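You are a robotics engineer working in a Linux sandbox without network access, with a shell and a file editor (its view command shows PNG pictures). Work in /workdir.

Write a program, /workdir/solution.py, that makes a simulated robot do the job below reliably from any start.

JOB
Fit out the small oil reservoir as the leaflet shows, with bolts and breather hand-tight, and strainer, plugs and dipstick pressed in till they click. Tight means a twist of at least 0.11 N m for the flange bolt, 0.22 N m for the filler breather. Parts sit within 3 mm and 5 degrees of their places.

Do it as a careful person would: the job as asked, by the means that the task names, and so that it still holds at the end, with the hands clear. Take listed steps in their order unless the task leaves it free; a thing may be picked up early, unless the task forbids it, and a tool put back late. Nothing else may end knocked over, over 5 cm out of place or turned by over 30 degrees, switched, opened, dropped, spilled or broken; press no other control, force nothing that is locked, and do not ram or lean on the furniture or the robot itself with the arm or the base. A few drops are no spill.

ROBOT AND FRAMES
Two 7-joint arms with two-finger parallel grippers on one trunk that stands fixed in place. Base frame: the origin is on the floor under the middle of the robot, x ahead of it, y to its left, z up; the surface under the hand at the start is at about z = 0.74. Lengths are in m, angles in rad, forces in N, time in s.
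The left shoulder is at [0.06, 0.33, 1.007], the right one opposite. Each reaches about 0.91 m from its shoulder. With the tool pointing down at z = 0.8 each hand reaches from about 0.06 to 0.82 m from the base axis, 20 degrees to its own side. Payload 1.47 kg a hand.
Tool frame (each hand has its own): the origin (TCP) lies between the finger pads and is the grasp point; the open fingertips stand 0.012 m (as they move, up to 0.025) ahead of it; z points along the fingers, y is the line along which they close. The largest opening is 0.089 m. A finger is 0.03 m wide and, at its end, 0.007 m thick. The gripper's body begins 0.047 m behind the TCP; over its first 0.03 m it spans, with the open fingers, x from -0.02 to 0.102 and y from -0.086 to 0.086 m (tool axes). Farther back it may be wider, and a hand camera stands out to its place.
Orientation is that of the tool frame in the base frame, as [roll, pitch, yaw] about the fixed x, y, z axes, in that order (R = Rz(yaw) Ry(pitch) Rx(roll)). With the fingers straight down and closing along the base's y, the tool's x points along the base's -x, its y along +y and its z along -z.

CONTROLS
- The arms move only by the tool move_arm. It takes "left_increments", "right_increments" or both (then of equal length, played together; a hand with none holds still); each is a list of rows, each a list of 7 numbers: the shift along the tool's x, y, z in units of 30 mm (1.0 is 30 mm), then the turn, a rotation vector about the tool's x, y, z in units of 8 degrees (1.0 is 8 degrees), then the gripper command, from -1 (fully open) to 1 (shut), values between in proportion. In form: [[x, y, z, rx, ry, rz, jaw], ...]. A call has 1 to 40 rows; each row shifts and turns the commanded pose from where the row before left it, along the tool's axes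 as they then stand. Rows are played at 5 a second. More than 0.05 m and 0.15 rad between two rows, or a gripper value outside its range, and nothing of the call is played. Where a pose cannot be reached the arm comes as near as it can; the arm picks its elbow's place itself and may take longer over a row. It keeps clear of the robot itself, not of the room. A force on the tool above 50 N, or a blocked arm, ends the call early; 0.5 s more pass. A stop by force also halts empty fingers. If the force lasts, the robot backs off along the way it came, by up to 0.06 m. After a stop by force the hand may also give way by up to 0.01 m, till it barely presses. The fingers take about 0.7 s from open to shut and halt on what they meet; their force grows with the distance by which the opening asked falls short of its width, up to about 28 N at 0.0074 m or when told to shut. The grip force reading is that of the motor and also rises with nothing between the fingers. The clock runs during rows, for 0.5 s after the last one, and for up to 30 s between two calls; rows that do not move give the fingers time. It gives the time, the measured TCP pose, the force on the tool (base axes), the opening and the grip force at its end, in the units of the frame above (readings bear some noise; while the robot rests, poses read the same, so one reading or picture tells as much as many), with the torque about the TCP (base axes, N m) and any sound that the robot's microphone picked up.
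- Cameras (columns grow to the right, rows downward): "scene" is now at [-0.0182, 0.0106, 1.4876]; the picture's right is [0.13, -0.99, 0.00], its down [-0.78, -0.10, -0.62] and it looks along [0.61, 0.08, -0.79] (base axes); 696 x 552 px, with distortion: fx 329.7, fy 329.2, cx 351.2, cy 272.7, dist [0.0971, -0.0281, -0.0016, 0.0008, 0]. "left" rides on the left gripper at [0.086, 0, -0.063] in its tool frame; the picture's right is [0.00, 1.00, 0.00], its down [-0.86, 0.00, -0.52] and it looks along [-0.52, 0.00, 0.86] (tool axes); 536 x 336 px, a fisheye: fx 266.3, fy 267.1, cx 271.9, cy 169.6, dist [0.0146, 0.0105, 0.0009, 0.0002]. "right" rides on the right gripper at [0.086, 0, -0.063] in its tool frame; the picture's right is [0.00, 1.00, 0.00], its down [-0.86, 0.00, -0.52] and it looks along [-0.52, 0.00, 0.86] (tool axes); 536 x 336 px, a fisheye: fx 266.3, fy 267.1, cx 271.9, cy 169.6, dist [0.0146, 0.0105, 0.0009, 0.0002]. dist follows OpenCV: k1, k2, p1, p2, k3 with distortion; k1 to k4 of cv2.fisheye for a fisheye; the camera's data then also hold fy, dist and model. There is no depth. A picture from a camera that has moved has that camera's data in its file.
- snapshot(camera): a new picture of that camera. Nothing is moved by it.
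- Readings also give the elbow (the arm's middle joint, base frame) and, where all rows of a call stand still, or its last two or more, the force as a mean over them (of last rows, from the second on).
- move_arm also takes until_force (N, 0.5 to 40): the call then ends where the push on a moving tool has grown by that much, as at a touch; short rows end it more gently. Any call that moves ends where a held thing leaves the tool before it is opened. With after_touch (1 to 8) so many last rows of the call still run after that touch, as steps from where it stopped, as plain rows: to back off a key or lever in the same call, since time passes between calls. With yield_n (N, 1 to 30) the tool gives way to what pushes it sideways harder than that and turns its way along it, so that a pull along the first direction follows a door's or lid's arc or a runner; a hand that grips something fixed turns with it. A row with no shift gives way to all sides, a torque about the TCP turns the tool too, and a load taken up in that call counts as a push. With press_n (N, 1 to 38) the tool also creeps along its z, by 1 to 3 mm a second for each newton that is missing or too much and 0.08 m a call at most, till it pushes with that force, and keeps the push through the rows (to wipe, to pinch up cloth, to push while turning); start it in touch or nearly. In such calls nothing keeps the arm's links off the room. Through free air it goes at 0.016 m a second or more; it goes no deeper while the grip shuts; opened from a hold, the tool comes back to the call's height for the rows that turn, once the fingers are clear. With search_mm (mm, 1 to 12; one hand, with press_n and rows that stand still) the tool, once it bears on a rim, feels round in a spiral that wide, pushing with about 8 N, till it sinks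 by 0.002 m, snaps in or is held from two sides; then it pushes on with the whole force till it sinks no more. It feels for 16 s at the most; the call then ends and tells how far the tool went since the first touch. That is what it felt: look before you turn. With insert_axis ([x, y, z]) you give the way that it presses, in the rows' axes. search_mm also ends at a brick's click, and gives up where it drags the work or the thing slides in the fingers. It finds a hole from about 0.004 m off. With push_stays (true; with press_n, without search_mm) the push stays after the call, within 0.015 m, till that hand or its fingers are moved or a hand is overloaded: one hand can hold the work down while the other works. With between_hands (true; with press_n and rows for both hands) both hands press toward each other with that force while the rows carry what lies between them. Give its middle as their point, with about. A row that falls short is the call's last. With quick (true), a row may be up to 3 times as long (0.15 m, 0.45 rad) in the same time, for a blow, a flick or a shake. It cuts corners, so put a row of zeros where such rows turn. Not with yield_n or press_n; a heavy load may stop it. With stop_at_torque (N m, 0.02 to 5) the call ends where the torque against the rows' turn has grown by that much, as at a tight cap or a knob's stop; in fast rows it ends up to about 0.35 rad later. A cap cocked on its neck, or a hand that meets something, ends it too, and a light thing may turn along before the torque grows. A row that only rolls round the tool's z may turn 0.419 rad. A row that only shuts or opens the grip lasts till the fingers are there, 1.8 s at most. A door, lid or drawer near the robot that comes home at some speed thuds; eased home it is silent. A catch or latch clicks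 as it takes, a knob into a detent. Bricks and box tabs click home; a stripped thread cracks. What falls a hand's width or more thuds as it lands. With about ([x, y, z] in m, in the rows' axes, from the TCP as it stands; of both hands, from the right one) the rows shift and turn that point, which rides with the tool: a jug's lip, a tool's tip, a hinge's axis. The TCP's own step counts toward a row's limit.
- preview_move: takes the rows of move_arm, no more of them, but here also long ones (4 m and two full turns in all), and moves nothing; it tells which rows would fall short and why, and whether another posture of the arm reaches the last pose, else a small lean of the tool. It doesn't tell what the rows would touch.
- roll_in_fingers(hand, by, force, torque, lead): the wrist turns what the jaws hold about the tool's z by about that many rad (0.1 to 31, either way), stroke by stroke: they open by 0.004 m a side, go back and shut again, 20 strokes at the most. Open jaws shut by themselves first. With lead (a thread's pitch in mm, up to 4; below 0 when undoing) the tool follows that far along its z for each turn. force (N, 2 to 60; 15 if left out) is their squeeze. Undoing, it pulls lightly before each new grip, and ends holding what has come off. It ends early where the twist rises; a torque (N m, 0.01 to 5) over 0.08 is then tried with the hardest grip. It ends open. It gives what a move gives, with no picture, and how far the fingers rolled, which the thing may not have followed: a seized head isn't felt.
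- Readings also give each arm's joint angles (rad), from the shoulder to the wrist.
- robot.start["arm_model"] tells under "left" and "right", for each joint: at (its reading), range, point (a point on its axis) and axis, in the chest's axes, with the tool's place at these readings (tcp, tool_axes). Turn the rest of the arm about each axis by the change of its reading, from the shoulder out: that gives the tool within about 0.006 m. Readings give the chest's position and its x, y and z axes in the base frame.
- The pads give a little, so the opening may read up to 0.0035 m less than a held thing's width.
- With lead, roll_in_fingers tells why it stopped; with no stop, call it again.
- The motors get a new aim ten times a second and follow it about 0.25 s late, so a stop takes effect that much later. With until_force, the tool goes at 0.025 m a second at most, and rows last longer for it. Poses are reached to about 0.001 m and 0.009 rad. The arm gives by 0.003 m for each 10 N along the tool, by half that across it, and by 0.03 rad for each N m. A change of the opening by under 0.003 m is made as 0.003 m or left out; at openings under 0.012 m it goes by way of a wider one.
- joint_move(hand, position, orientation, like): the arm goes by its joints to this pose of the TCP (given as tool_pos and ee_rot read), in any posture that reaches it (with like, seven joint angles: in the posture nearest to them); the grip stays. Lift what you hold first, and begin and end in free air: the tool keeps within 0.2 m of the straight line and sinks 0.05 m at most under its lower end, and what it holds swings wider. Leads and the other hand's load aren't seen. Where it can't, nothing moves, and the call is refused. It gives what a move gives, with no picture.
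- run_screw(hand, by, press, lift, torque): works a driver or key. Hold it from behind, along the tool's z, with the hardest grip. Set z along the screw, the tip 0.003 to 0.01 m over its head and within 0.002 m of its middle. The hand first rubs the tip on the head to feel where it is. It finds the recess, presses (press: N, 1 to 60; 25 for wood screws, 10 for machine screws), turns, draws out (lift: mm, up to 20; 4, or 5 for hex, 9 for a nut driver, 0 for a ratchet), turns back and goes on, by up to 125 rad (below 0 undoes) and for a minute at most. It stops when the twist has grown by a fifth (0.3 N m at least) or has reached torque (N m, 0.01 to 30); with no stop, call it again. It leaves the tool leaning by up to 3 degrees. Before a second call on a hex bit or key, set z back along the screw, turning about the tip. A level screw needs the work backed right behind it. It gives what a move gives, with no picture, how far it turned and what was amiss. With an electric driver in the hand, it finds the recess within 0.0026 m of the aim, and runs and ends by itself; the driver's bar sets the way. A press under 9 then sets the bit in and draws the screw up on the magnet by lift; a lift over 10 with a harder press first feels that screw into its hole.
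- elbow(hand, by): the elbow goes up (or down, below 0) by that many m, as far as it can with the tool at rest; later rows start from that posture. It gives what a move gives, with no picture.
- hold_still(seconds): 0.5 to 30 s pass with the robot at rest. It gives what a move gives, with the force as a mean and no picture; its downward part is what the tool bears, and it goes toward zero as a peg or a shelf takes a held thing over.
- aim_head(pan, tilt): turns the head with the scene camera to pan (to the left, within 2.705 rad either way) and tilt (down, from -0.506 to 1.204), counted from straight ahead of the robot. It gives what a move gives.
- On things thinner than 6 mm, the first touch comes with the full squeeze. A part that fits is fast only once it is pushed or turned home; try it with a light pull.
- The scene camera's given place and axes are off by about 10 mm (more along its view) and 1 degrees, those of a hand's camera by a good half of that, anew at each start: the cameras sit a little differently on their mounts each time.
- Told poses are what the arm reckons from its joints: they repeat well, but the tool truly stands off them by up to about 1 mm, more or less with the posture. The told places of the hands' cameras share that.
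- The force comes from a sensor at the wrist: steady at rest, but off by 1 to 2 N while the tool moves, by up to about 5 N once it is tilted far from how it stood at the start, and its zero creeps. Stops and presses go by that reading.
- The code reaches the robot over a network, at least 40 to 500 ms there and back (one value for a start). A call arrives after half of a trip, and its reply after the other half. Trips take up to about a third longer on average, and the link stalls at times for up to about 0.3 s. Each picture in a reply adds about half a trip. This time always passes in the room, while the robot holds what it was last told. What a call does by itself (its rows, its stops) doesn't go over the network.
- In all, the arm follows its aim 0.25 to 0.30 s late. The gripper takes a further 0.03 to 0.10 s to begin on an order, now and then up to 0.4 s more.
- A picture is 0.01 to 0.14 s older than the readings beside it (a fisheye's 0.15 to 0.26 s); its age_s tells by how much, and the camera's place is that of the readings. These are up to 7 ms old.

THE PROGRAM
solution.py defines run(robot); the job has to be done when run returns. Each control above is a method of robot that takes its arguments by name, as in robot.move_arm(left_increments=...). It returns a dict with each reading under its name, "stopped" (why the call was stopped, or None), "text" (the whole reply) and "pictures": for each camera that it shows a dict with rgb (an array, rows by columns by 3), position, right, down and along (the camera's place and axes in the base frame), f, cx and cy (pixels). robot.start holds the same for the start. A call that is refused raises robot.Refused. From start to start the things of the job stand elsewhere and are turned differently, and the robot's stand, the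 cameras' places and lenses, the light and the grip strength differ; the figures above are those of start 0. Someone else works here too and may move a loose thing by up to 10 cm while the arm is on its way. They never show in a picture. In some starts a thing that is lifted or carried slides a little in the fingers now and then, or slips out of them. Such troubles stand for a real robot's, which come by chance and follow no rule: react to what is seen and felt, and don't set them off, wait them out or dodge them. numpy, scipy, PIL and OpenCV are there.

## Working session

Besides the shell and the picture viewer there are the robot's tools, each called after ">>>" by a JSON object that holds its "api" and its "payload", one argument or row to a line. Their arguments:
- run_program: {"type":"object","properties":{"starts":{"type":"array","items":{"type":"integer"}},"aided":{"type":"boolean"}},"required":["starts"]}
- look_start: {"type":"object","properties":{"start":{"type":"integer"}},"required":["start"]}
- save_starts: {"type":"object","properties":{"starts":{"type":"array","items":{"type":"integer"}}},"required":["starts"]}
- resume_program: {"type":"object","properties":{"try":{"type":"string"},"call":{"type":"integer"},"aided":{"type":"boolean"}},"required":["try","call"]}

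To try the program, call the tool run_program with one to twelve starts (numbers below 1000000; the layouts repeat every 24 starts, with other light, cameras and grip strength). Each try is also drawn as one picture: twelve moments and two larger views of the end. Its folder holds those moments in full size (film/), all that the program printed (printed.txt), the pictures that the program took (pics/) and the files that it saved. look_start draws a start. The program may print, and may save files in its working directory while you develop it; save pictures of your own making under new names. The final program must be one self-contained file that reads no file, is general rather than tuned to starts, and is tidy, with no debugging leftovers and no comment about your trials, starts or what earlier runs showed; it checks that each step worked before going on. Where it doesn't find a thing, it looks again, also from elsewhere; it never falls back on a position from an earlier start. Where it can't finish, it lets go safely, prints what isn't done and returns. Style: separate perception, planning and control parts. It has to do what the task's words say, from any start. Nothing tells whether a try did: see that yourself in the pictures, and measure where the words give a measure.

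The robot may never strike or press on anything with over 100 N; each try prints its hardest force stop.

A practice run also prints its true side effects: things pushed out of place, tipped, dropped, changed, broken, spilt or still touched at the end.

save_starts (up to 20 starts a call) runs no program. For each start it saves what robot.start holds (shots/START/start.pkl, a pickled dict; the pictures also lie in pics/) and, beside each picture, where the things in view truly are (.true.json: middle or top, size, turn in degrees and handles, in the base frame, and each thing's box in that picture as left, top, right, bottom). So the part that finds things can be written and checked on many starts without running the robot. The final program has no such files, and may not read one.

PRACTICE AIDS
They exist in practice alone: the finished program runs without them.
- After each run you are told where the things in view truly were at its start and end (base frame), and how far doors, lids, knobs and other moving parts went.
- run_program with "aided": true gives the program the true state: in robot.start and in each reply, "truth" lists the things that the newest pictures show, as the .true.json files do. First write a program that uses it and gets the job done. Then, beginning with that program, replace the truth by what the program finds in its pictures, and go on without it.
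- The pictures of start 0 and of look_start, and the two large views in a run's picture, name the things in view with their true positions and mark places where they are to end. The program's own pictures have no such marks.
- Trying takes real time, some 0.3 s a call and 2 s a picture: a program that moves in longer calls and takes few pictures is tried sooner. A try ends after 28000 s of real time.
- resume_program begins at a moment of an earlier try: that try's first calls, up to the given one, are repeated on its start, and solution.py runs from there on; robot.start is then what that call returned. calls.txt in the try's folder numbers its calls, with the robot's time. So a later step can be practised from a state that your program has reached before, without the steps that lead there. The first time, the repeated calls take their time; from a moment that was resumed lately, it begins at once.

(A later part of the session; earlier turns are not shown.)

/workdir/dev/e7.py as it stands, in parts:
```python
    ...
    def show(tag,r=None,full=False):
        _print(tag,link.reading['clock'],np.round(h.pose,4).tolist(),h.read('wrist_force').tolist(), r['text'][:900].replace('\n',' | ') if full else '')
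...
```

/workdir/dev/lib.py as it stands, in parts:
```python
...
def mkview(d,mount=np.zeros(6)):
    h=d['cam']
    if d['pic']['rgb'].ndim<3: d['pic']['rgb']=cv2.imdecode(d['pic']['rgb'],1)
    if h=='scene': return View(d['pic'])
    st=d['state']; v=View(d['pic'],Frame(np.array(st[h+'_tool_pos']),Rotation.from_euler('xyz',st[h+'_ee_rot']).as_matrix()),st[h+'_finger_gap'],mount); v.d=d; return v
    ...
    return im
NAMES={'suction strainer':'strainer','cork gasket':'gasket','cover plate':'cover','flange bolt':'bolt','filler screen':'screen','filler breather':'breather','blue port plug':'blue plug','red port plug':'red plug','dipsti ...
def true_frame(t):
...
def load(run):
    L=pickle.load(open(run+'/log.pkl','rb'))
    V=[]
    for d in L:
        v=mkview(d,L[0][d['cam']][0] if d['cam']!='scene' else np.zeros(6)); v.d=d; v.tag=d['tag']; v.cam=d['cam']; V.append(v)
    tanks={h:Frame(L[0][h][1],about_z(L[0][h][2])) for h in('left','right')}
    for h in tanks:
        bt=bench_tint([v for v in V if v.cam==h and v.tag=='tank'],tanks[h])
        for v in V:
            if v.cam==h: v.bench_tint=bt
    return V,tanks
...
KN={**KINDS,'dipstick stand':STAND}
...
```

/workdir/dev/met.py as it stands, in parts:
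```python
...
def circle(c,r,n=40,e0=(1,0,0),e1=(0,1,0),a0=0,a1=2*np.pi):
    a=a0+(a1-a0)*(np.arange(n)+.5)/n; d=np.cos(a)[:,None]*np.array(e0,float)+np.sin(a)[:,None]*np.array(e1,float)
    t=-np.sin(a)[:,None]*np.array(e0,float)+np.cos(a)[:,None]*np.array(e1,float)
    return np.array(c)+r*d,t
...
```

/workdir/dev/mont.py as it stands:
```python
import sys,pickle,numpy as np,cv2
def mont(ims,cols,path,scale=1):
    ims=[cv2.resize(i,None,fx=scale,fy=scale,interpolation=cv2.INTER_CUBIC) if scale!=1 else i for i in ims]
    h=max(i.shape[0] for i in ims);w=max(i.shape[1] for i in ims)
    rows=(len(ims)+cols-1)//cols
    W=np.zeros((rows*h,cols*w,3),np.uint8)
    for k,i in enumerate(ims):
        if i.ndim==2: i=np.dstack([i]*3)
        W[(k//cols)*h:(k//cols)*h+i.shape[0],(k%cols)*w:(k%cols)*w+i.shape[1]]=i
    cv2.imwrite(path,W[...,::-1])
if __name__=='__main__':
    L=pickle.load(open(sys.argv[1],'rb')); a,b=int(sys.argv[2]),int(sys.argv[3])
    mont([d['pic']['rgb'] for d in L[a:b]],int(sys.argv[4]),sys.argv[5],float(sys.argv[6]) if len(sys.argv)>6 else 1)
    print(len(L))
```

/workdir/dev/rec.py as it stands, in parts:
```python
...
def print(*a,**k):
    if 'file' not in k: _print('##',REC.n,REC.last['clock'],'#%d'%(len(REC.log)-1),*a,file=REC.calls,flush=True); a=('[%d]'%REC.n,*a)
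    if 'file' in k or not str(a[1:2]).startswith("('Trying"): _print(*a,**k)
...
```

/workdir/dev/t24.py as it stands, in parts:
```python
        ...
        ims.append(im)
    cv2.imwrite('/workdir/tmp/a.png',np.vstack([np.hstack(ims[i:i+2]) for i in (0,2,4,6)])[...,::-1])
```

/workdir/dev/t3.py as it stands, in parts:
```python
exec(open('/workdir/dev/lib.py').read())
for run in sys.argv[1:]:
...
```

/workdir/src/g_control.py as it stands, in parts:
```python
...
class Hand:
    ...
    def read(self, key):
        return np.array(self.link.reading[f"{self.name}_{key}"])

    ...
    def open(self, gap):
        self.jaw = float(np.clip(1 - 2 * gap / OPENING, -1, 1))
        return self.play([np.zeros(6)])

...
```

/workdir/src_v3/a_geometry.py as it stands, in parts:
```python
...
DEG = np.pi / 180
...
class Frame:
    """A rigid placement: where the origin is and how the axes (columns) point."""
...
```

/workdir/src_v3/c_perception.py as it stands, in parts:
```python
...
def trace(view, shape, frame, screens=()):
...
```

```bash
cd /workdir; grep -E "^## " runs/025_start142/trace.txt | grep -v stroke | cut -c1-190 | tail -n +20 | head -70; grep -n "above\|blocked\|50 N" runs/025_start142/trace.txt | cut -c1-330 | head -12
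```

```text
## 179 441.1 #34 in hand gasket [-0.07, -0.27, -0.59] [-0.0, -0.21, -0.05] 0.643 err [0.1, -0.5, 0.4] tilt 0/1
## 179 441.1 #34 seat [-0.08, -0.58, 0.0] -0.005 -0.005
## 182 446.8 #34 touch [-0.3, -0.2, 4.1]
## 182 446.8 #34 put [-0.3, -0.2, 4.1]
## 188 454.7 #35 on seat gasket 0.871 0.734 [-0.1, -0.45, 0.2] err [0.1, -0.8, 0.6] tilt 0/0
## 194 465.6 #37 measured cover 0.755 0.646
## 194 465.6 #37 plan cover right 0.0 0.058 False True 0.038 err [0.1, -0.2, 0.7] tilt 0/0
## 203 485.3 #39 gripped [-0.4, -0.0, 17.5] 0.0
## 208 496.0 #40 in hand cover [0.27, -0.14, -0.62] [0.0, 0.11, -0.54] 0.52 err [-0.3, -0.0, 0.8] tilt 0/0
## 208 496.0 #40 seat [-0.56, 0.04, 0.0] -0.003 -0.005
## 211 501.6 #40 touch [0.3, -0.3, 1.3]
## 211 501.6 #40 put [0.3, -0.3, 1.3]
## 217 509.3 #41 on seat cover 0.751 0.592 [-0.14, 0.09, 0.15] err [0.0, -0.3, 0.0] tilt 0/0
## 223 521.0 #43 measured bolt 0.762 0.466
## 223 521.0 #43 plan bolt right 0.0 0.459 False True 0.302 err [-0.5, 0.6, -0.2] tilt 0/0
## 233 542.9 #45 gripped [-0.7, 0.0, 28.1] 0.0
## 238 552.8 #46 in hand bolt [-0.19, 0.59, -0.06] [-0.0, 0.19, 0.25] 0.437 err [0.5, -0.7, 0.0] tilt 1/1
## 238 552.8 #46 seat [-0.54, -0.6, 0.0] -0.008 -0.005
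## 240 556.7 #46 touch [-0.2, -1.0, 5.0]
## 240 556.7 #46 put [-0.2, -1.0, 5.0]
## 246 564.6 #47 on seat bolt 0.961 0.678 [-1.1, -1.1, 2.9] err [-0.9, -1.0, -2.2] tilt 0/0
## 284 667.6 #50 measured bolt 0.822 0.467
## 284 667.6 #50 plan bolt right -5.0 0.841 False True 0.391 err [-0.5, -0.1, 0.8] tilt 0/0
## 292 686.9 #52 gripped [-4.8, -0.0, 29.1] -5.0
## 297 697.3 #53 in hand bolt [0.1, -0.1, 1.5] [-0.1, 0.0, -1.2] 0.411 err [-0.1, 0.2, -0.6] tilt 0/0
## 297 697.3 #53 seat [0.12, -0.39, 0.0] -0.006 -0.005
## 299 701.3 #53 touch [-0.7, 0.8, 5.0]
## 299 701.3 #53 put [-0.7, 0.8, 5.0]
## 305 709.2 #54 on seat bolt 0.93 0.665 [-1.1, -0.8, 3.2] err [-0.5, -1.1, -1.9] tilt 0/0
## 350 816.2 #57 measured bolt 0.741 0.371
## 350 816.2 #57 plan bolt right -20.0 2.126 False True 0.652 err [-0.2, 0.2, -0.4] tilt 0/0
## 353 832.6 #57 Trying again: the right arm did not get there: stopped in row 5 (right hand): the force on the tool passed its limit at 74 N (the readings are from after the stop); the comm
## 365 854.0 #59 measured bolt 0.094 0.308
## 365 854.0 #59 Trying again: the bolt is not where it was.
## 384 900.9 #64 measured bolt 0.813 0.442
## 384 900.9 #64 plan bolt right -20.0 2.093 False True 0.649 err [0.0, -0.0, -0.5] tilt 0/0
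## 390 920.5 #64 Trying again: the right arm did not get there: stopped in row 5 (right hand): the force on the tool passed its limit at 79 N (the readings are from after the stop); the comm
## 402 943.2 #66 measured bolt 0.655 0.359
## 402 943.2 #66 plan bolt right -10.0 0.972 False True 0.485 err [0.7, 0.1, -0.3] tilt 0/0
## 406 957.3 #67 Trying again: something has moved round the bolt.
## 418 978.9 #69 measured bolt 0.68 0.378
## 418 978.9 #69 plan bolt right -20.0 2.108 False True 0.649 err [-0.2, 0.5, -0.9] tilt 0/0
## 421 994.2 #69 Trying again: the right arm did not get there: stopped in row 5 (right hand): the force on the tool passed its limit at 59 N (the readings are from after the stop); the comm
## 433 1014.9 #71 measured bolt 0.19 0.259
## 433 1014.9 #71 Trying again: the bolt is not where it was.
## 549 1237.7 #100 measured bolt 0.725 0.378
## 549 1237.7 #100 plan bolt right -20.0 2.102 False True 0.649 err [0.1, 0.2, -0.6] tilt 0/0
## 552 1253.5 #100 Trying again: the right arm did not get there: stopped in row 5 (right hand): the force on the tool passed its limit at 60 N (the readings are from after the stop); the co
## 564 1274.2 #102 measured bolt 0.163 0.25
## 564 1274.2 #102 Trying again: the bolt is not where it was.
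## 583 1321.6 #107 measured bolt 0.812 0.452
## 583 1321.6 #107 plan bolt right -20.0 2.096 False True 0.652 err [0.1, -0.1, -0.5] tilt 0/0
## 589 1341.2 #107 Trying again: the right arm did not get there: stopped in row 5 (right hand): the force on the tool passed its limit at 60 N (the readings are from after the stop); the co
## 601 1363.8 #109 measured bolt 0.626 0.352
## 601 1363.8 #109 Trying again: the bolt is not where it was.
## 719 1608.5 #138 measured bolt 0.699 0.415
## 719 1608.5 #138 plan bolt right -20.0 2.115 False True 0.652 err [-0.1, 0.4, -1.2] tilt 0/0
## 722 1625.3 #138 Trying again: the right arm did not get there: stopped in row 5 (right hand): the force on the tool passed its limit at 60 N (the readings are from after the stop); the co
## 734 1646.3 #140 measured bolt 0.189 0.284
## 734 1646.3 #140 Trying again: the bolt is not where it was.
## 754 1696.4 #145 measured bolt 0.744 0.392
## 754 1696.4 #145 plan bolt right -20.0 2.114 False True 0.649 err [0.0, 0.1, -0.5] tilt 0/0
## 757 1713.2 #145 Trying again: the right arm did not get there: stopped in row 5 (right hand): the force on the tool passed its limit at 79 N (the readings are from after the stop); the co
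## 769 1734.4 #147 measured bolt 0.193 0.276
## 769 1734.4 #147 Trying again: the bolt is not where it was.
## 788 1782.0 #152 measured bolt 0.801 0.438
## 788 1782.0 #152 plan bolt right -20.0 2.11 False True 0.649 err [0.2, 0.2, -0.5] tilt 0/0
## 794 1801.6 #152 Trying again: the right arm did not get there: stopped in row 5 (right hand): the force on the tool passed its limit at 84 N (the readings are from after the stop); the co
## 806 1824.2 #154 measured bolt 0.618 0.361
## 806 1824.2 #154 Trying again: the bolt is not where it was.
```

```bash
cd /workdir; cat > dev/tr.sh <<'EOF'
#!/bin/bash
# tr.sh RUNDIRSUFFIX from to [width]
awk -v a=$2 -v b=$3 '{n=($1=="##")?$2:$1} n>=a && n<=b' $(ls -d /workdir/runs/*_start$1 | tail -1)/trace.txt | sed -e 's/move_ //; s/, /,/g' | cut -c1-${4:-210}
EOF
chmod +x dev/tr.sh; dev/tr.sh 142 344 366; dev/tr.sh 142 384 391; grep -n "force" runs/025_start142/calls.txt | head -3 | cut -c1-400
```

```text
344 806.2 r 1  [0.4191,-0.0629,0.961] [3.136,0.013,-0.628] F [-0.1,0.2,-0.3] T [-0.03,0.0,-0.01] g 0.0888 q [0.3,-0.1,0.3,2.1,0.0,1.1,1.2]  
345 809.5 r 12  [0.4445,-0.2943,0.8368] [-3.136,0.262,-1.613] F [0.1,0.0,-0.3] T [0.0,0.03,0.0] g 0.0888 q [0.0,-0.1,-0.1,2.5,0.4,0.7,1.3]  
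346 810.7 r 2  [0.4458,-0.2934,0.8304] [3.138,0.262,-1.614] F [0.0,-0.1,-0.1] T [0.02,0.01,0.0] g 0.0888 q [0.0,-0.0,-0.1,2.5,0.4,0.7,1.3]  
347 snapshot right #56 
348 812.5 r 2  [0.4457,-0.2933,0.8358] [3.138,0.262,-1.614] F [-0.3,-0.2,0.1] T [0.03,-0.03,-0.02] g 0.0888 q [0.0,-0.0,-0.1,2.5,0.4,0.7,1.3]  
349 816.2 r 14  [0.4991,-0.2903,0.9283] [-3.14,-0.005,-0.213] F [0.0,0.0,-0.1] T [0.0,0.01,-0.01] g 0.0888 q [0.1,-0.1,-0.0,2.2,0.0,1.0,0.3]  
350 snapshot right #57 
## 350 816.2 #57 measured bolt 0.741 0.371
## 350 816.2 #57 plan bolt right -20.0 2.126 False True 0.652 err [-0.2,0.2,-0.4] tilt 0/0
351 826.4 r 1  [0.499,-0.2904,0.9283] [-3.14,-0.005,-0.215] F [0.1,-0.1,-0.1] T [0.02,0.03,-0.01] g 0.0888 q [0.1,-0.1,-0.0,2.2,0.0,1.0,0.3]  
352 830.8 r 18  [0.4411,-0.2824,0.9053] [-3.136,0.351,-2.07] F [0.0,0.5,0.0] T [-0.07,0.01,-0.02] g 0.0888 q [0.0,-0.3,-0.0,2.6,0.5,0.7,1.7]  
353 832.6 r 6  [0.4441,-0.2832,0.8745] [3.105,0.377,-2.067] F [-0.5,-0.3,3.2] T [0.11,0.14,0.01] g 0.0888 q [0.0,-0.2,-0.0,2.6,0.6,0.7,1.6] {'stopped': 'stopped in row 5 (right hand): the force on the tool pass
## 353 832.6 #57 Trying again: the right arm did not get there: stopped in row 5 (right hand): the force on the tool passed its limit at 74 N (the readings are from after the stop); the commanded pose is now th
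354 833.6 r 1  [0.444,-0.2833,0.875] [3.115,0.374,-2.065] F [-1.1,-1.0,4.5] T [0.1,0.19,0.07] g 0.0888 q [0.0,-0.2,-0.0,2.6,0.6,0.7,1.6]  
355 835.9 r 7  [0.4435,-0.2827,0.9248] [3.14,0.371,-2.056] F [-0.4,-0.3,-0.3] T [0.05,-0.06,-0.02] g 0.0888 q [-0.0,-0.3,-0.0,2.6,0.5,0.8,1.7]  
356 837.1 r 2  [0.4434,-0.2825,0.9288] [3.14,0.371,-2.056] F [-0.2,0.1,-0.2] T [-0.01,-0.03,-0.02] g 0.0888 q [-0.0,-0.3,-0.0,2.6,0.5,0.8,1.7]  
357 840.6 r 13  [0.2584,-0.5505,1.0994] [-3.135,-0.002,-0.837] F [-0.1,0.2,-0.4] T [-0.02,-0.01,-0.01] g 0.0888 q [-0.1,-0.7,-0.5,2.2,-0.3,1.6,0.4]  
358 842.4 joint r 0  [0.2602,-0.5501,1.1003] [-3.141,-0.002,-0.836] F [0.2,0.0,0.1] T [-0.01,0.03,0.0] g 0.0888 q [-0.8,-0.6,-0.0,2.2,-0.0,1.5,0.0]  
359 843.5 r 1  [0.2601,-0.55,1.1001] [-3.141,-0.003,-0.836] F [0.1,0.0,0.0] T [0.0,0.03,0.0] g 0.0888 q [-0.8,-0.6,-0.0,2.2,-0.0,1.5,0.0]  
360 848.0 r 18  [0.62,-0.1716,0.8347] [-3.14,0.263,0.274] F [0.0,0.2,-0.4] T [-0.03,0.04,0.01] g 0.0888 q [-0.0,0.8,0.5,1.3,-0.3,1.4,0.2]  
361 849.2 r 2  [0.6192,-0.1716,0.8295] [-3.14,0.263,0.274] F [-0.1,-0.3,0.3] T [0.06,-0.01,-0.02] g 0.0888 q [-0.0,0.8,0.5,1.3,-0.3,1.4,0.2]  
362 snapshot right #58 
363 851.0 r 2  [0.6194,-0.1715,0.8324] [-3.14,0.263,0.274] F [0.0,0.4,-0.4] T [-0.06,0.04,0.02] g 0.0888 q [-0.0,0.8,0.5,1.3,-0.3,1.4,0.2]  
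364 854.0 r 11  [0.6413,-0.212,0.8631] [3.138,0.257,-0.771] F [-0.2,0.1,-0.1] T [-0.02,-0.02,0.0] g 0.0888 q [-0.1,0.7,0.3,1.4,0.0,1.2,0.9]  
365 snapshot right #59 
## 365 854.0 #59 measured bolt 0.094 0.308
## 365 854.0 #59 Trying again: the bolt is not where it was.
366 859.3 r 1  [0.6412,-0.2118,0.863] [3.138,0.257,-0.769] F [0.0,0.1,-0.2] T [-0.01,0.02,0.0] g 0.0888 q [-0.1,0.7,0.3,1.4,0.0,1.2,0.9]  
384 snapshot right #64 
## 384 900.9 #64 measured bolt 0.813 0.442
## 384 900.9 #64 plan bolt right -20.0 2.093 False True 0.649 err [0.0,-0.0,-0.5] tilt 0/0
385 909.4 r 6  [0.4419,-0.2952,0.9066] [-3.136,0.255,-1.611] F [0.1,0.1,-0.2] T [-0.01,0.02,0.01] g 0.0888 q [-1.4,-0.7,1.2,2.4,0.9,1.3,0.9]  
386 912.6 r 12  [0.2614,-0.5504,1.0996] [3.14,0.005,-0.834] F [0.1,0.1,-0.1] T [-0.01,0.03,0.0] g 0.0888 q [-1.4,-0.7,0.4,2.2,0.2,1.6,-0.2]  
387 914.3 joint r 0  [0.2596,-0.5501,1.1] [-3.138,-0.002,-0.836] F [0.0,-0.4,0.1] T [0.06,0.02,0.0] g 0.0888 q [-0.8,-0.6,-0.0,2.2,-0.0,1.5,0.0]  
388 915.4 r 1  [0.2596,-0.55,1.1] [-3.138,-0.004,-0.834] F [0.2,-0.2,0.2] T [0.03,0.05,0.0] g 0.0888 q [-0.8,-0.6,-0.0,2.2,-0.0,1.5,0.0]  
389 918.8 r 13  [0.4409,-0.2825,0.9042] [3.131,0.349,-2.047] F [0.1,0.1,-0.5] T [0.0,0.01,0.0] g 0.0888 q [-0.7,-0.4,0.7,2.6,0.7,0.9,1.5]  
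390 920.5 r 6  [0.4433,-0.2819,0.8747] [3.094,0.363,-2.035] F [0.1,0.9,-0.8] T [-0.03,0.04,0.02] g 0.0891 q [-0.7,-0.3,0.7,2.6,0.7,0.8,1.5] {'stopped': 'stopped in row 5 (right hand): the force on the tool pass
## 390 920.5 #64 Trying again: the right arm did not get there: stopped in row 5 (right hand): the force on the tool passed its limit at 79 N (the readings are from after the stop); the commanded pose is now th
391 921.5 r 1  [0.4441,-0.2839,0.8743] [3.121,0.363,-2.035] F [-0.1,-2.7,0.3] T [0.02,0.1,0.13] g 0.0888 q [-0.7,-0.3,0.7,2.6,0.8,0.8,1.4]  
```

```bash
cd /workdir; dev/tr.sh 136 88 119; echo; dev/tr.sh 139 86 92; echo; dev/tr.sh 141 86 92; echo; dev/tr.sh 142 91 96; echo; dev/tr.sh 143 209 215; echo;  dev/tr.sh 137 591 597
```

```text
88 228.8 r 1  [0.4362,0.109,0.7742] [-3.138,-0.52,-0.09] F [0.4,-0.2,0.4] T [0.03,0.07,-0.02] g 0.022 q [-1.2,-1.0,2.1,2.0,0.7,0.4,0.7]  PART strainer [0.487,0.104,0.761] [37.7,0.5,36.8] tilt 90
89 snapshot right #20 gripped
## 89 228.8 #20 gripped [37.9,0.4,36.8] -60.747
90 231.2 r 7  [0.4359,0.1091,0.8141] [3.136,-0.517,-0.085] F [0.3,0.0,-1.5] T [0.04,0.08,-0.01] g 0.022 q [-1.1,-0.9,2.0,2.0,0.6,0.5,0.7]  PART strainer [0.487,0.104,0.801] [38.2,0.5,36.8] tilt 90
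91 233.6 r 8  [0.4346,0.1095,0.9268] [-3.137,-0.524,-0.091] F [0.5,-0.6,-1.5] T [0.11,0.09,0.03] g 0.022 q [-1.0,-0.8,1.8,2.0,0.5,0.7,0.8]  PART strainer [0.486,0.105,0.914] [38.3,-0.0,36.9] tilt 90
92 239.3 r 25  [0.5782,-0.4604,0.8563] [-3.14,1.061,0.784] F [-0.2,0.3,-1.2] T [-0.03,-0.01,0.03] g 0.022 q [-2.6,-1.2,2.2,1.1,0.0,1.8,-1.1]  PART strainer [0.567,-0.472,0.805] [36.9,0.4,39.1] tilt 3
93 240.4 r 2  [0.5793,-0.4605,0.8516] [-3.14,1.061,0.784] F [0.0,-0.2,-0.7] T [0.04,-0.04,-0.03] g 0.022 q [-2.6,-1.2,2.2,1.0,0.0,1.8,-1.1]  PART strainer [0.568,-0.472,0.8] [37.2,0.2,39.3] tilt 3
94 243.1 r 14 {'until_force': 3} [0.579,-0.46,0.8326] [-3.138,1.061,0.792] F [-0.2,0.1,0.7] T [0.0,-0.02,0.01] g 0.022 q [-2.6,-1.3,2.2,1.1,0.0,1.8,-1.0] {'stopped': 'stopped in row 10 (right hand): the force o
95 244.1 r 1  [0.579,-0.46,0.8326] [-3.138,1.061,0.792] F [0.1,0.2,0.5] T [-0.01,-0.01,0.01] g 0.0332 q [-2.6,-1.3,2.2,1.1,0.0,1.8,-1.0]  PART strainer [0.566,-0.473,0.78] [36.9,0.0,41.7] tilt 0
96 246.2 r 7  [0.6095,-0.4293,0.8568] [-3.138,1.061,0.792] F [-0.4,0.0,0.4] T [-0.01,-0.05,0.02] g 0.0332 q [-2.8,-1.4,2.2,0.5,0.1,2.1,-1.0]  PART strainer [0.566,-0.473,0.78] [36.9,0.1,91.3] tilt 0
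97 247.7 r 6  [0.6079,-0.4293,0.9216] [3.131,1.064,0.784] F [-0.2,-0.1,0.7] T [0.04,-0.05,-0.01] g 0.0332 q [-2.8,-1.3,2.2,0.5,-0.0,2.1,-1.1] {'right hand out of reach,approached as far as the arm can': 'row 4 
## 97 247.7 #20 Trying again: the right arm did not get there: it fell short.
98 248.8 r 1  [0.6078,-0.4294,0.9216] [3.129,1.064,0.782] F [-0.1,0.0,0.8] T [0.04,-0.06,-0.01] g 0.0444 q [-2.8,-1.3,2.2,0.5,-0.0,2.1,-1.1]  PART strainer [0.566,-0.473,0.78] [94.5,-0.1,121.5] tilt 0
99 249.6 r 7  [0.6079,-0.4277,0.9218] [3.131,1.064,0.782] F [-0.3,0.1,0.4] T [0.0,-0.05,0.02] g 0.0444 q [-2.8,-1.4,2.2,0.4,-0.0,2.2,-1.1] {'right hand out of reach,approached as far as the arm can': 'row 1 (ro
100 250.7 r 9  [0.6064,-0.4284,0.9285] [-3.138,1.06,0.792] F [-0.4,-0.5,0.6] T [0.05,-0.07,-0.02] g 0.0444 q [-2.8,-1.3,2.2,0.4,-0.0,2.2,-1.1] {'right hand out of reach,approached as far as the arm can': 'row 2
101 254.2 joint r 0  [0.26,-0.5496,1.0996] [3.14,0.002,-0.838] F [0.1,0.3,0.0] T [-0.05,0.0,0.0] g 0.0444 q [-0.8,-0.6,-0.0,2.2,-0.0,1.5,0.0]  PART strainer [0.566,-0.473,0.78] [148.4,-279.2,318.9] tilt 0
102 255.8 r 1  [0.2601,-0.5496,1.1] [3.14,0.0,-0.838] F [0.1,0.2,0.0] T [-0.04,0.01,-0.01] g 0.0888 q [-0.8,-0.6,-0.0,2.2,-0.0,1.5,0.0]  
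103 259.1 r 13  [0.5666,-0.4687,0.8633] [-3.138,0.0,-0.269] F [0.0,0.4,0.0] T [-0.07,0.0,-0.01] g 0.0888 q [-0.5,0.3,0.2,2.0,-0.1,0.9,0.1]  
104 260.2 r 2  [0.5668,-0.4691,0.8551] [3.136,-0.003,-0.269] F [0.3,0.0,0.0] T [0.0,0.05,-0.01] g 0.0888 q [-0.5,0.3,0.2,2.0,-0.1,0.8,0.1]  
105 snapshot right #21 
106 264.4 r 16  [0.5709,-0.4671,0.8556] [3.136,0.002,-2.014] F [0.4,0.1,-0.3] T [-0.01,0.05,-0.01] g 0.0888 q [-0.3,0.3,0.0,2.0,0.0,0.9,1.8]  
107 snapshot right #22 
## 107 264.4 #22 measured strainer 0.799 0.43
## 107 264.4 #22 plan strainer right -5.0 0.451 False True 0.211 err [0.3,0.2,-0.6] tilt 0/0
108 271.0 r 1  [0.5709,-0.4671,0.8556] [3.136,0.002,-2.012] F [0.3,0.1,-0.3] T [-0.01,0.03,-0.01] g 0.0888 q [-0.3,0.3,0.0,2.0,0.0,0.9,1.8]  
109 274.9 r 16  [0.5684,-0.4738,0.8807] [3.14,0.082,-0.27] F [0.0,0.0,0.2] T [-0.01,0.0,-0.01] g 0.0888 q [-0.5,0.3,0.2,1.8,-0.1,1.0,0.1]  
110 snapshot right #23 
111 276.6 r 1  [0.5683,-0.4738,0.8805] [3.14,0.082,-0.272] F [-0.1,0.0,0.3] T [-0.02,-0.02,-0.01] g 0.042 q [-0.5,0.3,0.2,1.8,-0.1,1.0,0.1]  PART strainer [0.566,-0.473,0.78] [5.8,-0.3,100.4] tilt 0
112 281.5 r 21 {'until_force': 4} [0.5676,-0.4738,0.8306] [-3.14,0.091,-0.272] F [0.3,0.4,0.0] T [-0.08,0.04,0.0] g 0.042 q [-0.5,0.4,0.2,1.9,-0.1,0.9,0.1]  PART strainer [0.566,-0.473,0.78] [2.8,-0.3,50.6] til
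113 282.7 r 1  [0.5677,-0.4736,0.8308] [-3.14,0.091,-0.272] F [0.5,0.7,0.1] T [-0.08,0.06,0.0] g 0.022 q [-0.5,0.4,0.2,1.9,-0.1,0.9,0.1]  PART strainer [0.566,-0.473,0.78] [2.8,-0.0,50.8] tilt 0
114 snapshot right #24 gripped
## 114 282.7 #24 gripped [3.1,0.1,51.3] -5.0
115 285.2 r 7  [0.5675,-0.4735,0.871] [-3.14,0.091,-0.272] F [0.2,0.1,-1.1] T [-0.04,0.02,0.0] g 0.022 q [-0.5,0.4,0.2,1.8,-0.1,1.0,0.1]  PART strainer [0.566,-0.473,0.82] [3.1,0.0,50.9] tilt 0
116 286.3 r 2  [0.5671,-0.4736,0.8733] [-3.14,0.091,-0.272] F [0.1,0.2,-1.2] T [-0.04,0.02,-0.01] g 0.022 q [-0.5,0.4,0.2,1.8,-0.1,1.0,0.1]  PART strainer [0.566,-0.473,0.823] [3.4,-0.2,50.2] tilt 0
117 287.9 r 30  [0.5748,-0.3987,0.8979] [3.135,0.092,0.213] F [0.1,0.6,0.2] T [-0.12,0.01,0.0] g 0.0 q [-0.4,0.3,0.3,1.8,-0.2,1.1,-0.2] {'stopped': 'stopped in row 6 (right hand): the held thing left the tool; 
## 117 287.9 #24 Trying again: the strainer has slipped out of the fingers.
118 289.0 r 1  [0.575,-0.3983,0.8981] [3.136,0.093,0.213] F [0.1,0.6,0.1] T [-0.11,0.02,0.0] g 0.0108 q [-0.4,0.3,0.3,1.8,-0.2,1.1,-0.2]  PART strainer [0.571,-0.436,0.78] [-0.9,35.3,118.9] tilt 0
119 291.1 r 7  [0.5754,-0.3982,0.9479] [3.134,0.093,0.213] F [-0.2,0.4,0.3] T [-0.08,-0.04,-0.01] g 0.0108 q [-0.4,0.3,0.3,1.8,-0.1,1.2,-0.2]  PART strainer [0.571,-0.436,0.78] [3.4,34.7,168.6] tilt 0

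86 219.8 r 21 {'until_force': 4} [0.3138,0.3287,0.7828] [-3.141,-0.082,-0.234] F [-0.1,0.4,0.1] T [-0.05,-0.02,-0.01] g 0.0628 q [-1.5,-1.3,2.1,0.9,1.0,1.3,1.2]  
87 221.6 r 1  [0.3139,0.3286,0.7829] [3.14,-0.082,-0.234] F [0.1,0.1,0.3] T [-0.02,-0.02,-0.01] g 0.0399 q [-1.5,-1.3,2.1,0.9,1.0,1.3,1.2]  PART strainer [0.312,0.329,0.761] [-3.7,0.0,21.7] tilt 90
88 snapshot right #20 gripped
## 88 221.6 #20 gripped [-2.8,0.0,21.5] -85.205
89 224.0 r 7  [0.314,0.3288,0.8228] [3.14,-0.082,-0.234] F [0.0,0.4,-0.8] T [-0.05,-0.01,-0.01] g 0.0399 q [-1.5,-1.3,2.1,0.8,0.9,1.4,1.2]  PART strainer [0.312,0.329,0.801] [-3.8,0.2,21.6] tilt 90
90 225.3 l 1  [0.2599,0.5501,1.0999] [-3.14,0.004,0.838] F [0.2,0.0,0.0] T [-0.01,0.03,-0.01] g 0.042 q [-0.8,-0.6,0.0,2.2,-0.0,1.5,0.0]  PART strainer [0.313,0.329,0.801] [-127.6,187.9,299.1] tilt 90
91 227.9 l 22  [0.2848,0.4088,1.091] [-3.138,-0.216,0.077] F [0.5,0.2,-0.1] T [-0.02,0.06,-0.01] g 0.042 q [-0.5,-1.0,0.0,2.5,0.1,1.5,-0.4] {'left hand out of reach,approached as far as the arm can': 'row 8 (ro
## 91 227.9 #20 Trying again: the left arm did not get there: it fell short.
92 229.0 l 1  [0.2849,0.4093,1.0908] [-3.138,-0.216,0.077] F [0.6,2.8,0.3] T [-0.03,0.02,-0.01] g 0.0527 q [-0.5,-1.0,0.0,2.5,0.1,1.5,-0.4]  PART strainer [0.313,0.329,0.801] [-40.8,83.3,287.4] tilt 90

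86 222.5 r 2  [0.4239,0.126,0.783] [-3.14,0.004,1.437] F [0.0,0.0,-0.2] T [0.0,0.0,0.0] g 0.0621 q [0.4,0.7,0.6,1.7,-0.5,0.9,-0.2]  
87 224.3 r 1  [0.4239,0.126,0.783] [-3.14,0.004,1.437] F [0.0,-0.1,-0.2] T [-0.03,0.0,0.0] g 0.04 q [0.4,0.7,0.6,1.7,-0.5,0.9,-0.2]  PART strainer [0.423,0.123,0.761] [-3.0,-0.5,22.0] tilt 90
88 snapshot right #20 gripped
## 88 224.3 #20 gripped [-3.4,0.0,22.3] -89.27
89 226.6 r 7  [0.4236,0.1259,0.8228] [-3.14,0.004,1.437] F [0.0,0.1,-1.6] T [-0.02,0.0,0.0] g 0.04 q [0.3,0.7,0.7,1.7,-0.5,1.0,-0.2]  PART strainer [0.423,0.122,0.801] [-3.9,-0.0,21.8] tilt 90
90 227.9 l 1  [0.26,0.5502,1.0997] [-3.14,0.002,0.834] F [-0.8,0.1,-0.2] T [-0.01,-0.12,0.0] g 0.0416 q [-0.8,-0.6,-0.0,2.2,-0.0,1.5,0.0]  PART strainer [0.423,0.122,0.801] [-207.0,408.9,298.5] tilt 90
91 232.0 l 22  [0.3851,0.2017,0.9809] [-3.138,-0.593,-1.145] F [-0.7,0.6,-0.8] T [-0.13,-0.13,0.02] g 0.0416 q [0.3,-0.7,-0.2,2.7,0.5,0.8,-1.3] {'left hand out of reach,approached as far as the arm can': 'row 1
## 91 232.0 #20 Trying again: the left arm did not get there: it fell short.
92 233.1 l 1  [0.3852,0.2019,0.981] [-3.138,-0.595,-1.143] F [-0.7,0.7,-0.7] T [-0.13,-0.13,0.03] g 0.0529 q [0.3,-0.7,-0.2,2.7,0.5,0.8,-1.3]  PART strainer [0.423,0.123,0.801] [-28.5,-0.9,198.1] tilt 90

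91 243.0 r 1  [0.3796,0.2835,0.7831] [3.14,0.003,-0.038] F [0.6,0.0,0.1] T [0.07,0.07,-0.01] g 0.04 q [-1.7,-1.2,2.3,1.0,0.8,1.3,0.8]  PART strainer [0.382,0.284,0.761] [2.4,-0.6,22.1] tilt 90
92 snapshot right #20 gripped
## 92 243.0 #20 gripped [2.8,-0.0,22.5] 89.726
93 245.8 r 7  [0.3799,0.2835,0.8229] [3.14,0.003,-0.038] F [0.5,0.1,-1.1] T [-0.01,0.07,0.0] g 0.04 q [-1.7,-1.1,2.3,1.0,0.8,1.3,0.8]  PART strainer [0.383,0.283,0.801] [3.2,0.3,21.9] tilt 90
94 247.2 l 1  [0.2598,0.55,1.0996] [3.14,0.0,0.841] F [-0.5,-0.1,0.0] T [0.01,-0.08,-0.01] g 0.0424 q [-0.8,-0.6,-0.0,2.2,-0.0,1.5,0.0]  PART strainer [0.383,0.283,0.801] [-116.9,269.4,299.0] tilt 90
95 250.1 l 14  [0.3603,0.3049,0.9314] [3.099,1.038,1.087] F [-14.6,28.0,18.3] T [-0.41,-0.7,0.78] g 0.0405 q [-0.6,0.1,0.2,2.3,0.6,1.7,0.5] {'left hand out of reach,approached as far as the arm can': 'row 10 (r
## 95 250.1 #20 Trying again: the left arm did not get there: it fell short.
96 251.3 l 1  [0.3592,0.3048,0.9316] [3.095,1.042,1.096] F [-17.8,27.5,17.7] T [-0.49,-0.82,0.95] g 0.0497 q [-0.6,0.1,0.2,2.3,0.6,1.7,0.5]  PART strainer [0.402,0.264,0.783] [119.9,52.5,91.9] tilt 94

209 490.0 l 2  [0.4517,-0.2528,0.78] [-3.138,-0.091,-1.03] F [-0.3,0.2,0.4] T [-0.04,-0.04,0.01] g 0.0304 q [0.6,1.1,0.6,1.1,-0.7,1.0,0.2]  PART bolt [0.453,-0.255,0.752] [0.0,0.1,28.1] tilt 180
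210 491.2 l 1  [0.4517,-0.2528,0.7801] [-3.136,-0.091,-1.03] F [0.0,0.3,0.4] T [-0.05,-0.01,0.01] g 0.0085 q [0.6,1.1,0.6,1.1,-0.7,1.0,0.2]  PART bolt [0.453,-0.255,0.752] [-0.0,0.2,28.2] tilt 180
211 snapshot left #45 gripped
## 211 491.2 #45 gripped [-0.1,0.0,28.1] -175.0
212 493.5 l 7  [0.4518,-0.2533,0.8196] [3.138,-0.085,-1.028] F [0.0,0.4,-0.5] T [-0.08,-0.01,0.0] g 0.0085 q [0.6,1.0,0.7,1.1,-0.6,1.1,0.2]  PART bolt [0.453,-0.255,0.791] [-0.4,-0.3,28.7] tilt 179
213 494.8 r 1  [0.2598,-0.5497,1.1003] [3.141,0.003,-0.841] F [0.7,-0.3,-0.2] T [0.06,0.1,-0.01] g 0.0367 q [-0.8,-0.6,-0.0,2.2,-0.0,1.5,0.0]  PART bolt [0.472,-0.407,0.752] [36.2,-253.5,348.0] tilt 0
214 497.4 r 16  [0.3612,-0.2746,0.9823] [-3.142,0.941,-1.155] F [1.0,-1.1,-1.3] T [0.26,0.18,0.04] g 0.0367 q [-0.6,-0.1,0.3,2.3,0.7,1.7,0.6] {'right hand out of reach,approached as far as the arm can': 'row 9 
## 214 497.4 #45 Trying again: the right arm did not get there: it fell short.
215 498.5 r 1  [0.3613,-0.2749,0.9822] [-3.14,0.941,-1.155] F [1.3,-1.2,-1.4] T [0.27,0.2,0.06] g 0.0481 q [-0.6,-0.1,0.3,2.3,0.7,1.7,0.6]  PART bolt [0.453,-0.255,0.791] [165.6,-91.8,97.5] tilt 179

591 1234.5 r 7  [0.9106,-0.1985,0.8246] [3.136,-1.049,0.654] F [0.0,-0.9,-2.7] T [0.16,-0.12,0.09] g 0.0528 q [-0.2,1.4,0.8,0.8,0.3,0.2,-1.2]  PART breather [0.922,-0.19,0.803] [-11.6,0.1,23.1] tilt 0
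592 1242.5 r 36  [0.5169,-0.5365,0.8132] [3.137,-1.045,-2.091] F [-1.2,2.7,-2.2] T [-0.28,-0.08,0.3] g 0.0528 q [-0.1,1.4,0.1,0.8,2.1,-1.7,-0.8]  PART breather [0.51,-0.549,0.792] [-11.2,-0.3,23.0] tilt 0
593 1243.5 r 2  [0.5168,-0.538,0.8069] [3.136,-1.045,-2.093] F [-1.2,2.4,-2.1] T [-0.24,-0.09,0.28] g 0.0528 q [-0.1,1.4,0.1,0.8,2.1,-1.7,-0.8]  PART breather [0.51,-0.55,0.786] [-11.2,-0.2,22.4] tilt 0
594 1246.5 r 14 {'until_force': 3} [0.5171,-0.5382,0.7842] [-3.14,-1.053,-2.089] F [-1.3,2.3,-0.6] T [-0.24,-0.06,0.29] g 0.0528 q [-0.1,1.5,0.1,0.7,2.1,-1.7,-0.8] {'stopped': 'stopped in row 12 (right hand): t
595 1247.5 r 1  [0.5171,-0.5382,0.7842] [3.141,-1.053,-2.089] F [-1.0,2.6,-0.6] T [-0.27,-0.06,0.27] g 0.064 q [-0.1,1.5,0.1,0.7,2.1,-1.7,-0.8]  
596 1249.0 r 7  [0.5257,-0.5186,0.7972] [-3.126,-1.049,-2.101] F [-0.9,2.3,-0.5] T [-0.24,-0.07,0.25] g 0.064 q [0.0,1.6,-0.3,0.5,2.6,-1.7,-1.0] {'right hand out of reach,approached as far as the arm can': 'row
## 596 1249.0 #73 Trying again: the right arm did not get there: it fell short.
597 1250.0 r 1  [0.5256,-0.5186,0.7971] [-3.128,-1.049,-2.101] F [-1.0,2.4,-0.7] T [-0.26,-0.06,0.26] g 0.0749 q [0.0,1.6,-0.3,0.5,2.6,-1.7,-1.0]  
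```

```bash
cd /workdir; cat > dev/show.py <<'EOF'
# show.py START i j k ... : pictures with the believed things drawn in
exec(open('/workdir/dev/lib.py').read())
run=sorted(glob.glob(f'/workdir/runs/*_start{sys.argv[1]}'))[-1]; L=pickle.load(open(run+'/log.pkl','rb')); ims=[]
for i in map(int,sys.argv[2:]):
    d=L[i]; v=mkview(d,d.get('mount',np.zeros(6)))
    im=cv2.resize(v.rgb,None,fx=1.6,fy=1.6,interpolation=cv2.INTER_CUBIC)
    for n,at,ax,known in d.get('things',[]):
        if np.linalg.norm(at-v.camera.at)<.4:
            for u in trace(v,KN[n].shape,Frame(at,ax)).pixels[::2]: cv2.circle(im,tuple(np.round((u+.5)*1.6-.5).astype(int)),0,(0,255,0) if known else (255,0,0),-1)
    cv2.putText(im,str(i),(5,20),0,.7,(255,255,0),2); ims.append(im)
    print(i,d['cam'],[(n,np.round(at,3).tolist(),round(Frame(at,ax).tilt/DEG),k) for n,at,ax,k in d.get('things',[]) if n=='bolt' and at[2]<.8],[(t['centre'],t.get('tilt')) for t in d['truth'] or [] if 'flange bolt' in t['name'] and t['centre'][2]<.8])
if len(ims)%2: ims.append(ims[0]*0)
cv2.imwrite('/workdir/tmp/a.png',np.vstack([np.hstack(ims[i:i+2]) for i in range(0,len(ims),2)])[...,::-1])
EOF
python3 dev/show.py 142 58 59 65 66; dev/tr.sh 132 425 428 | grep "##"; grep "##" runs/025_start138/trace.txt | grep -E "measured bolt|Trying|plan bolt" | cut -c1-150
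```

```text
58 right [('bolt', [0.443, -0.279, 0.752], 0, True), ('bolt', [0.604, -0.176, 0.752], 0, True)] [([0.603, -0.176, 0.752], 0)]
59 right [('bolt', [0.443, -0.279, 0.752], 0, True), ('bolt', [0.604, -0.176, 0.752], 0, True)] [([0.603, -0.176, 0.752], 0), ([0.443, -0.279, 0.752], 0)]
65 right [('bolt', [0.443, -0.279, 0.752], 0, True), ('bolt', [0.604, -0.176, 0.751], 0, True)] [([0.603, -0.176, 0.752], 0)]
66 right [('bolt', [0.443, -0.279, 0.752], 0, True), ('bolt', [0.604, -0.176, 0.751], 0, True)] [([0.603, -0.176, 0.752], 0)]
## 427 851.9 #58 measured bolt 0.513 0.473
## 427 851.9 #58 Trying again: no way to take the bolt was found.
## 180 414.3 #37 measured bolt 0.781 0.472
## 180 414.3 #37 plan bolt right 0.0 0.443 False True 0.304 err [0.5, 0.6, -0.1] tilt 0/0
## 246 570.5 #44 measured bolt 0.804 0.443
## 246 570.5 #44 plan bolt right -20.0 3.61 False True 1.865 err [0.5, 0.3, -0.5] tilt 0/0
## 313 728.1 #51 measured bolt 0.03 0.025
## 313 728.1 #51 Trying again: the bolt is not where it was.
## 364 831.8 #64 measured bolt 0.791 0.5
## 364 831.8 #64 plan bolt right 10.0 0.78 False True 0.478 err [-0.2, 0.1, -0.1] tilt 0/0
## 421 965.4 #71 measured bolt 0.643 0.305
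## 421 965.4 #71 Trying again: the bolt is not where it was.
## 530 1172.0 #98 Trying again: no bolt is in sight.
## 548 1215.1 #103 measured bolt 0.6 0.377
## 548 1215.1 #103 plan bolt right 15.0 2.949 False False 1.159 err [1.0, 0.9, 0.4] tilt 64/61
## 575 1276.1 #107 measured bolt 0.774 0.475
## 575 1276.1 #107 plan bolt right 0.0 0.394 False True 0.3 err [-0.1, 0.1, -0.5] tilt 0/0
```

View /workdir/tmp/a.png

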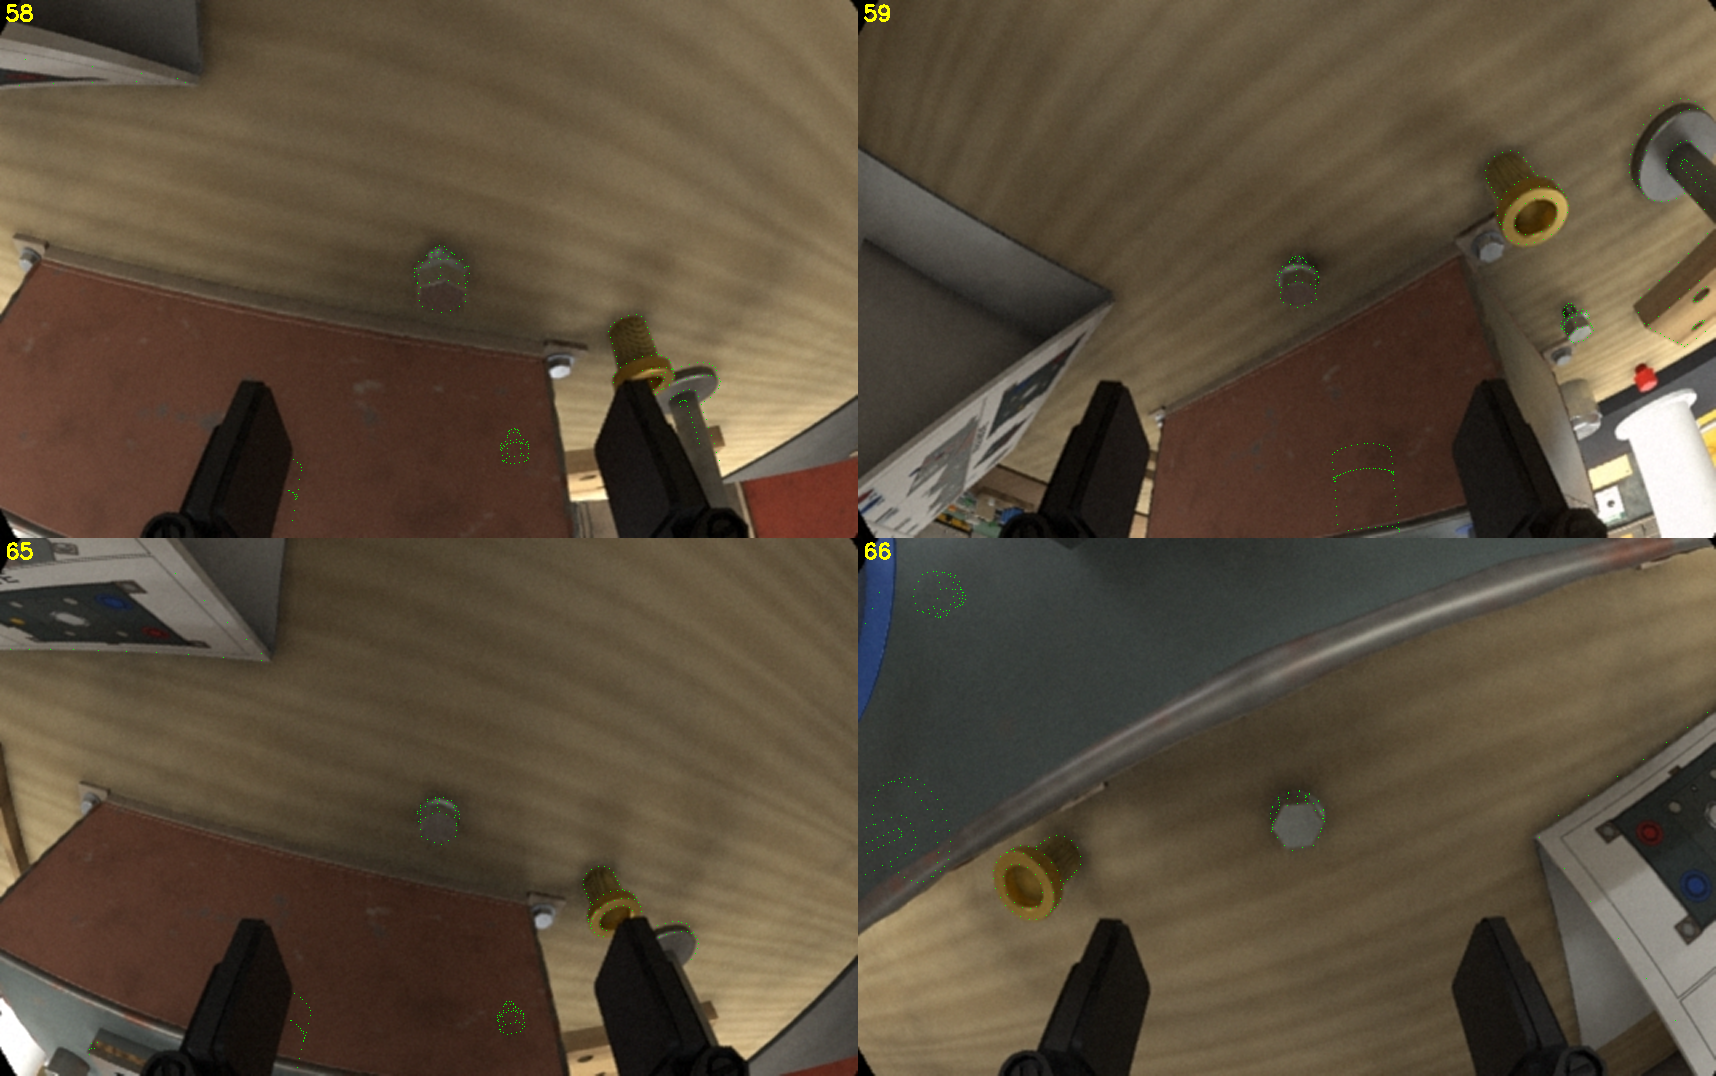

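```bash
cd /workdir; python3 dev/show.py 132 57 58; cp tmp/a.png tmp/b.png; python3 dev/show.py 138 70 71 102 103; python3 -c "
import cv2,numpy as np
cv2.imwrite('tmp/a.png',np.vstack([cv2.imread('tmp/b.png'),cv2.imread('tmp/a.png')]))"
```

```text
57 left [('bolt', [0.676, -0.028, 0.752], 0, True)] [([0.676, -0.029, 0.752], 0)]
58 left [('bolt', [0.676, -0.028, 0.752], 0, True)] [([0.676, -0.029, 0.752], 0)]
70 right [('bolt', [0.624, -0.209, 0.752], 0, True)] [([0.625, -0.214, 0.749], 61)]
71 right [('bolt', [0.624, -0.209, 0.752], 0, True)] [([0.625, -0.214, 0.749], 61)]
102 right [('bolt', [0.623, -0.212, 0.751], 180, True)] [([0.625, -0.214, 0.749], 61)]
103 right [('bolt', [0.623, -0.212, 0.751], 180, True)] [([0.625, -0.214, 0.749], 61)]
```

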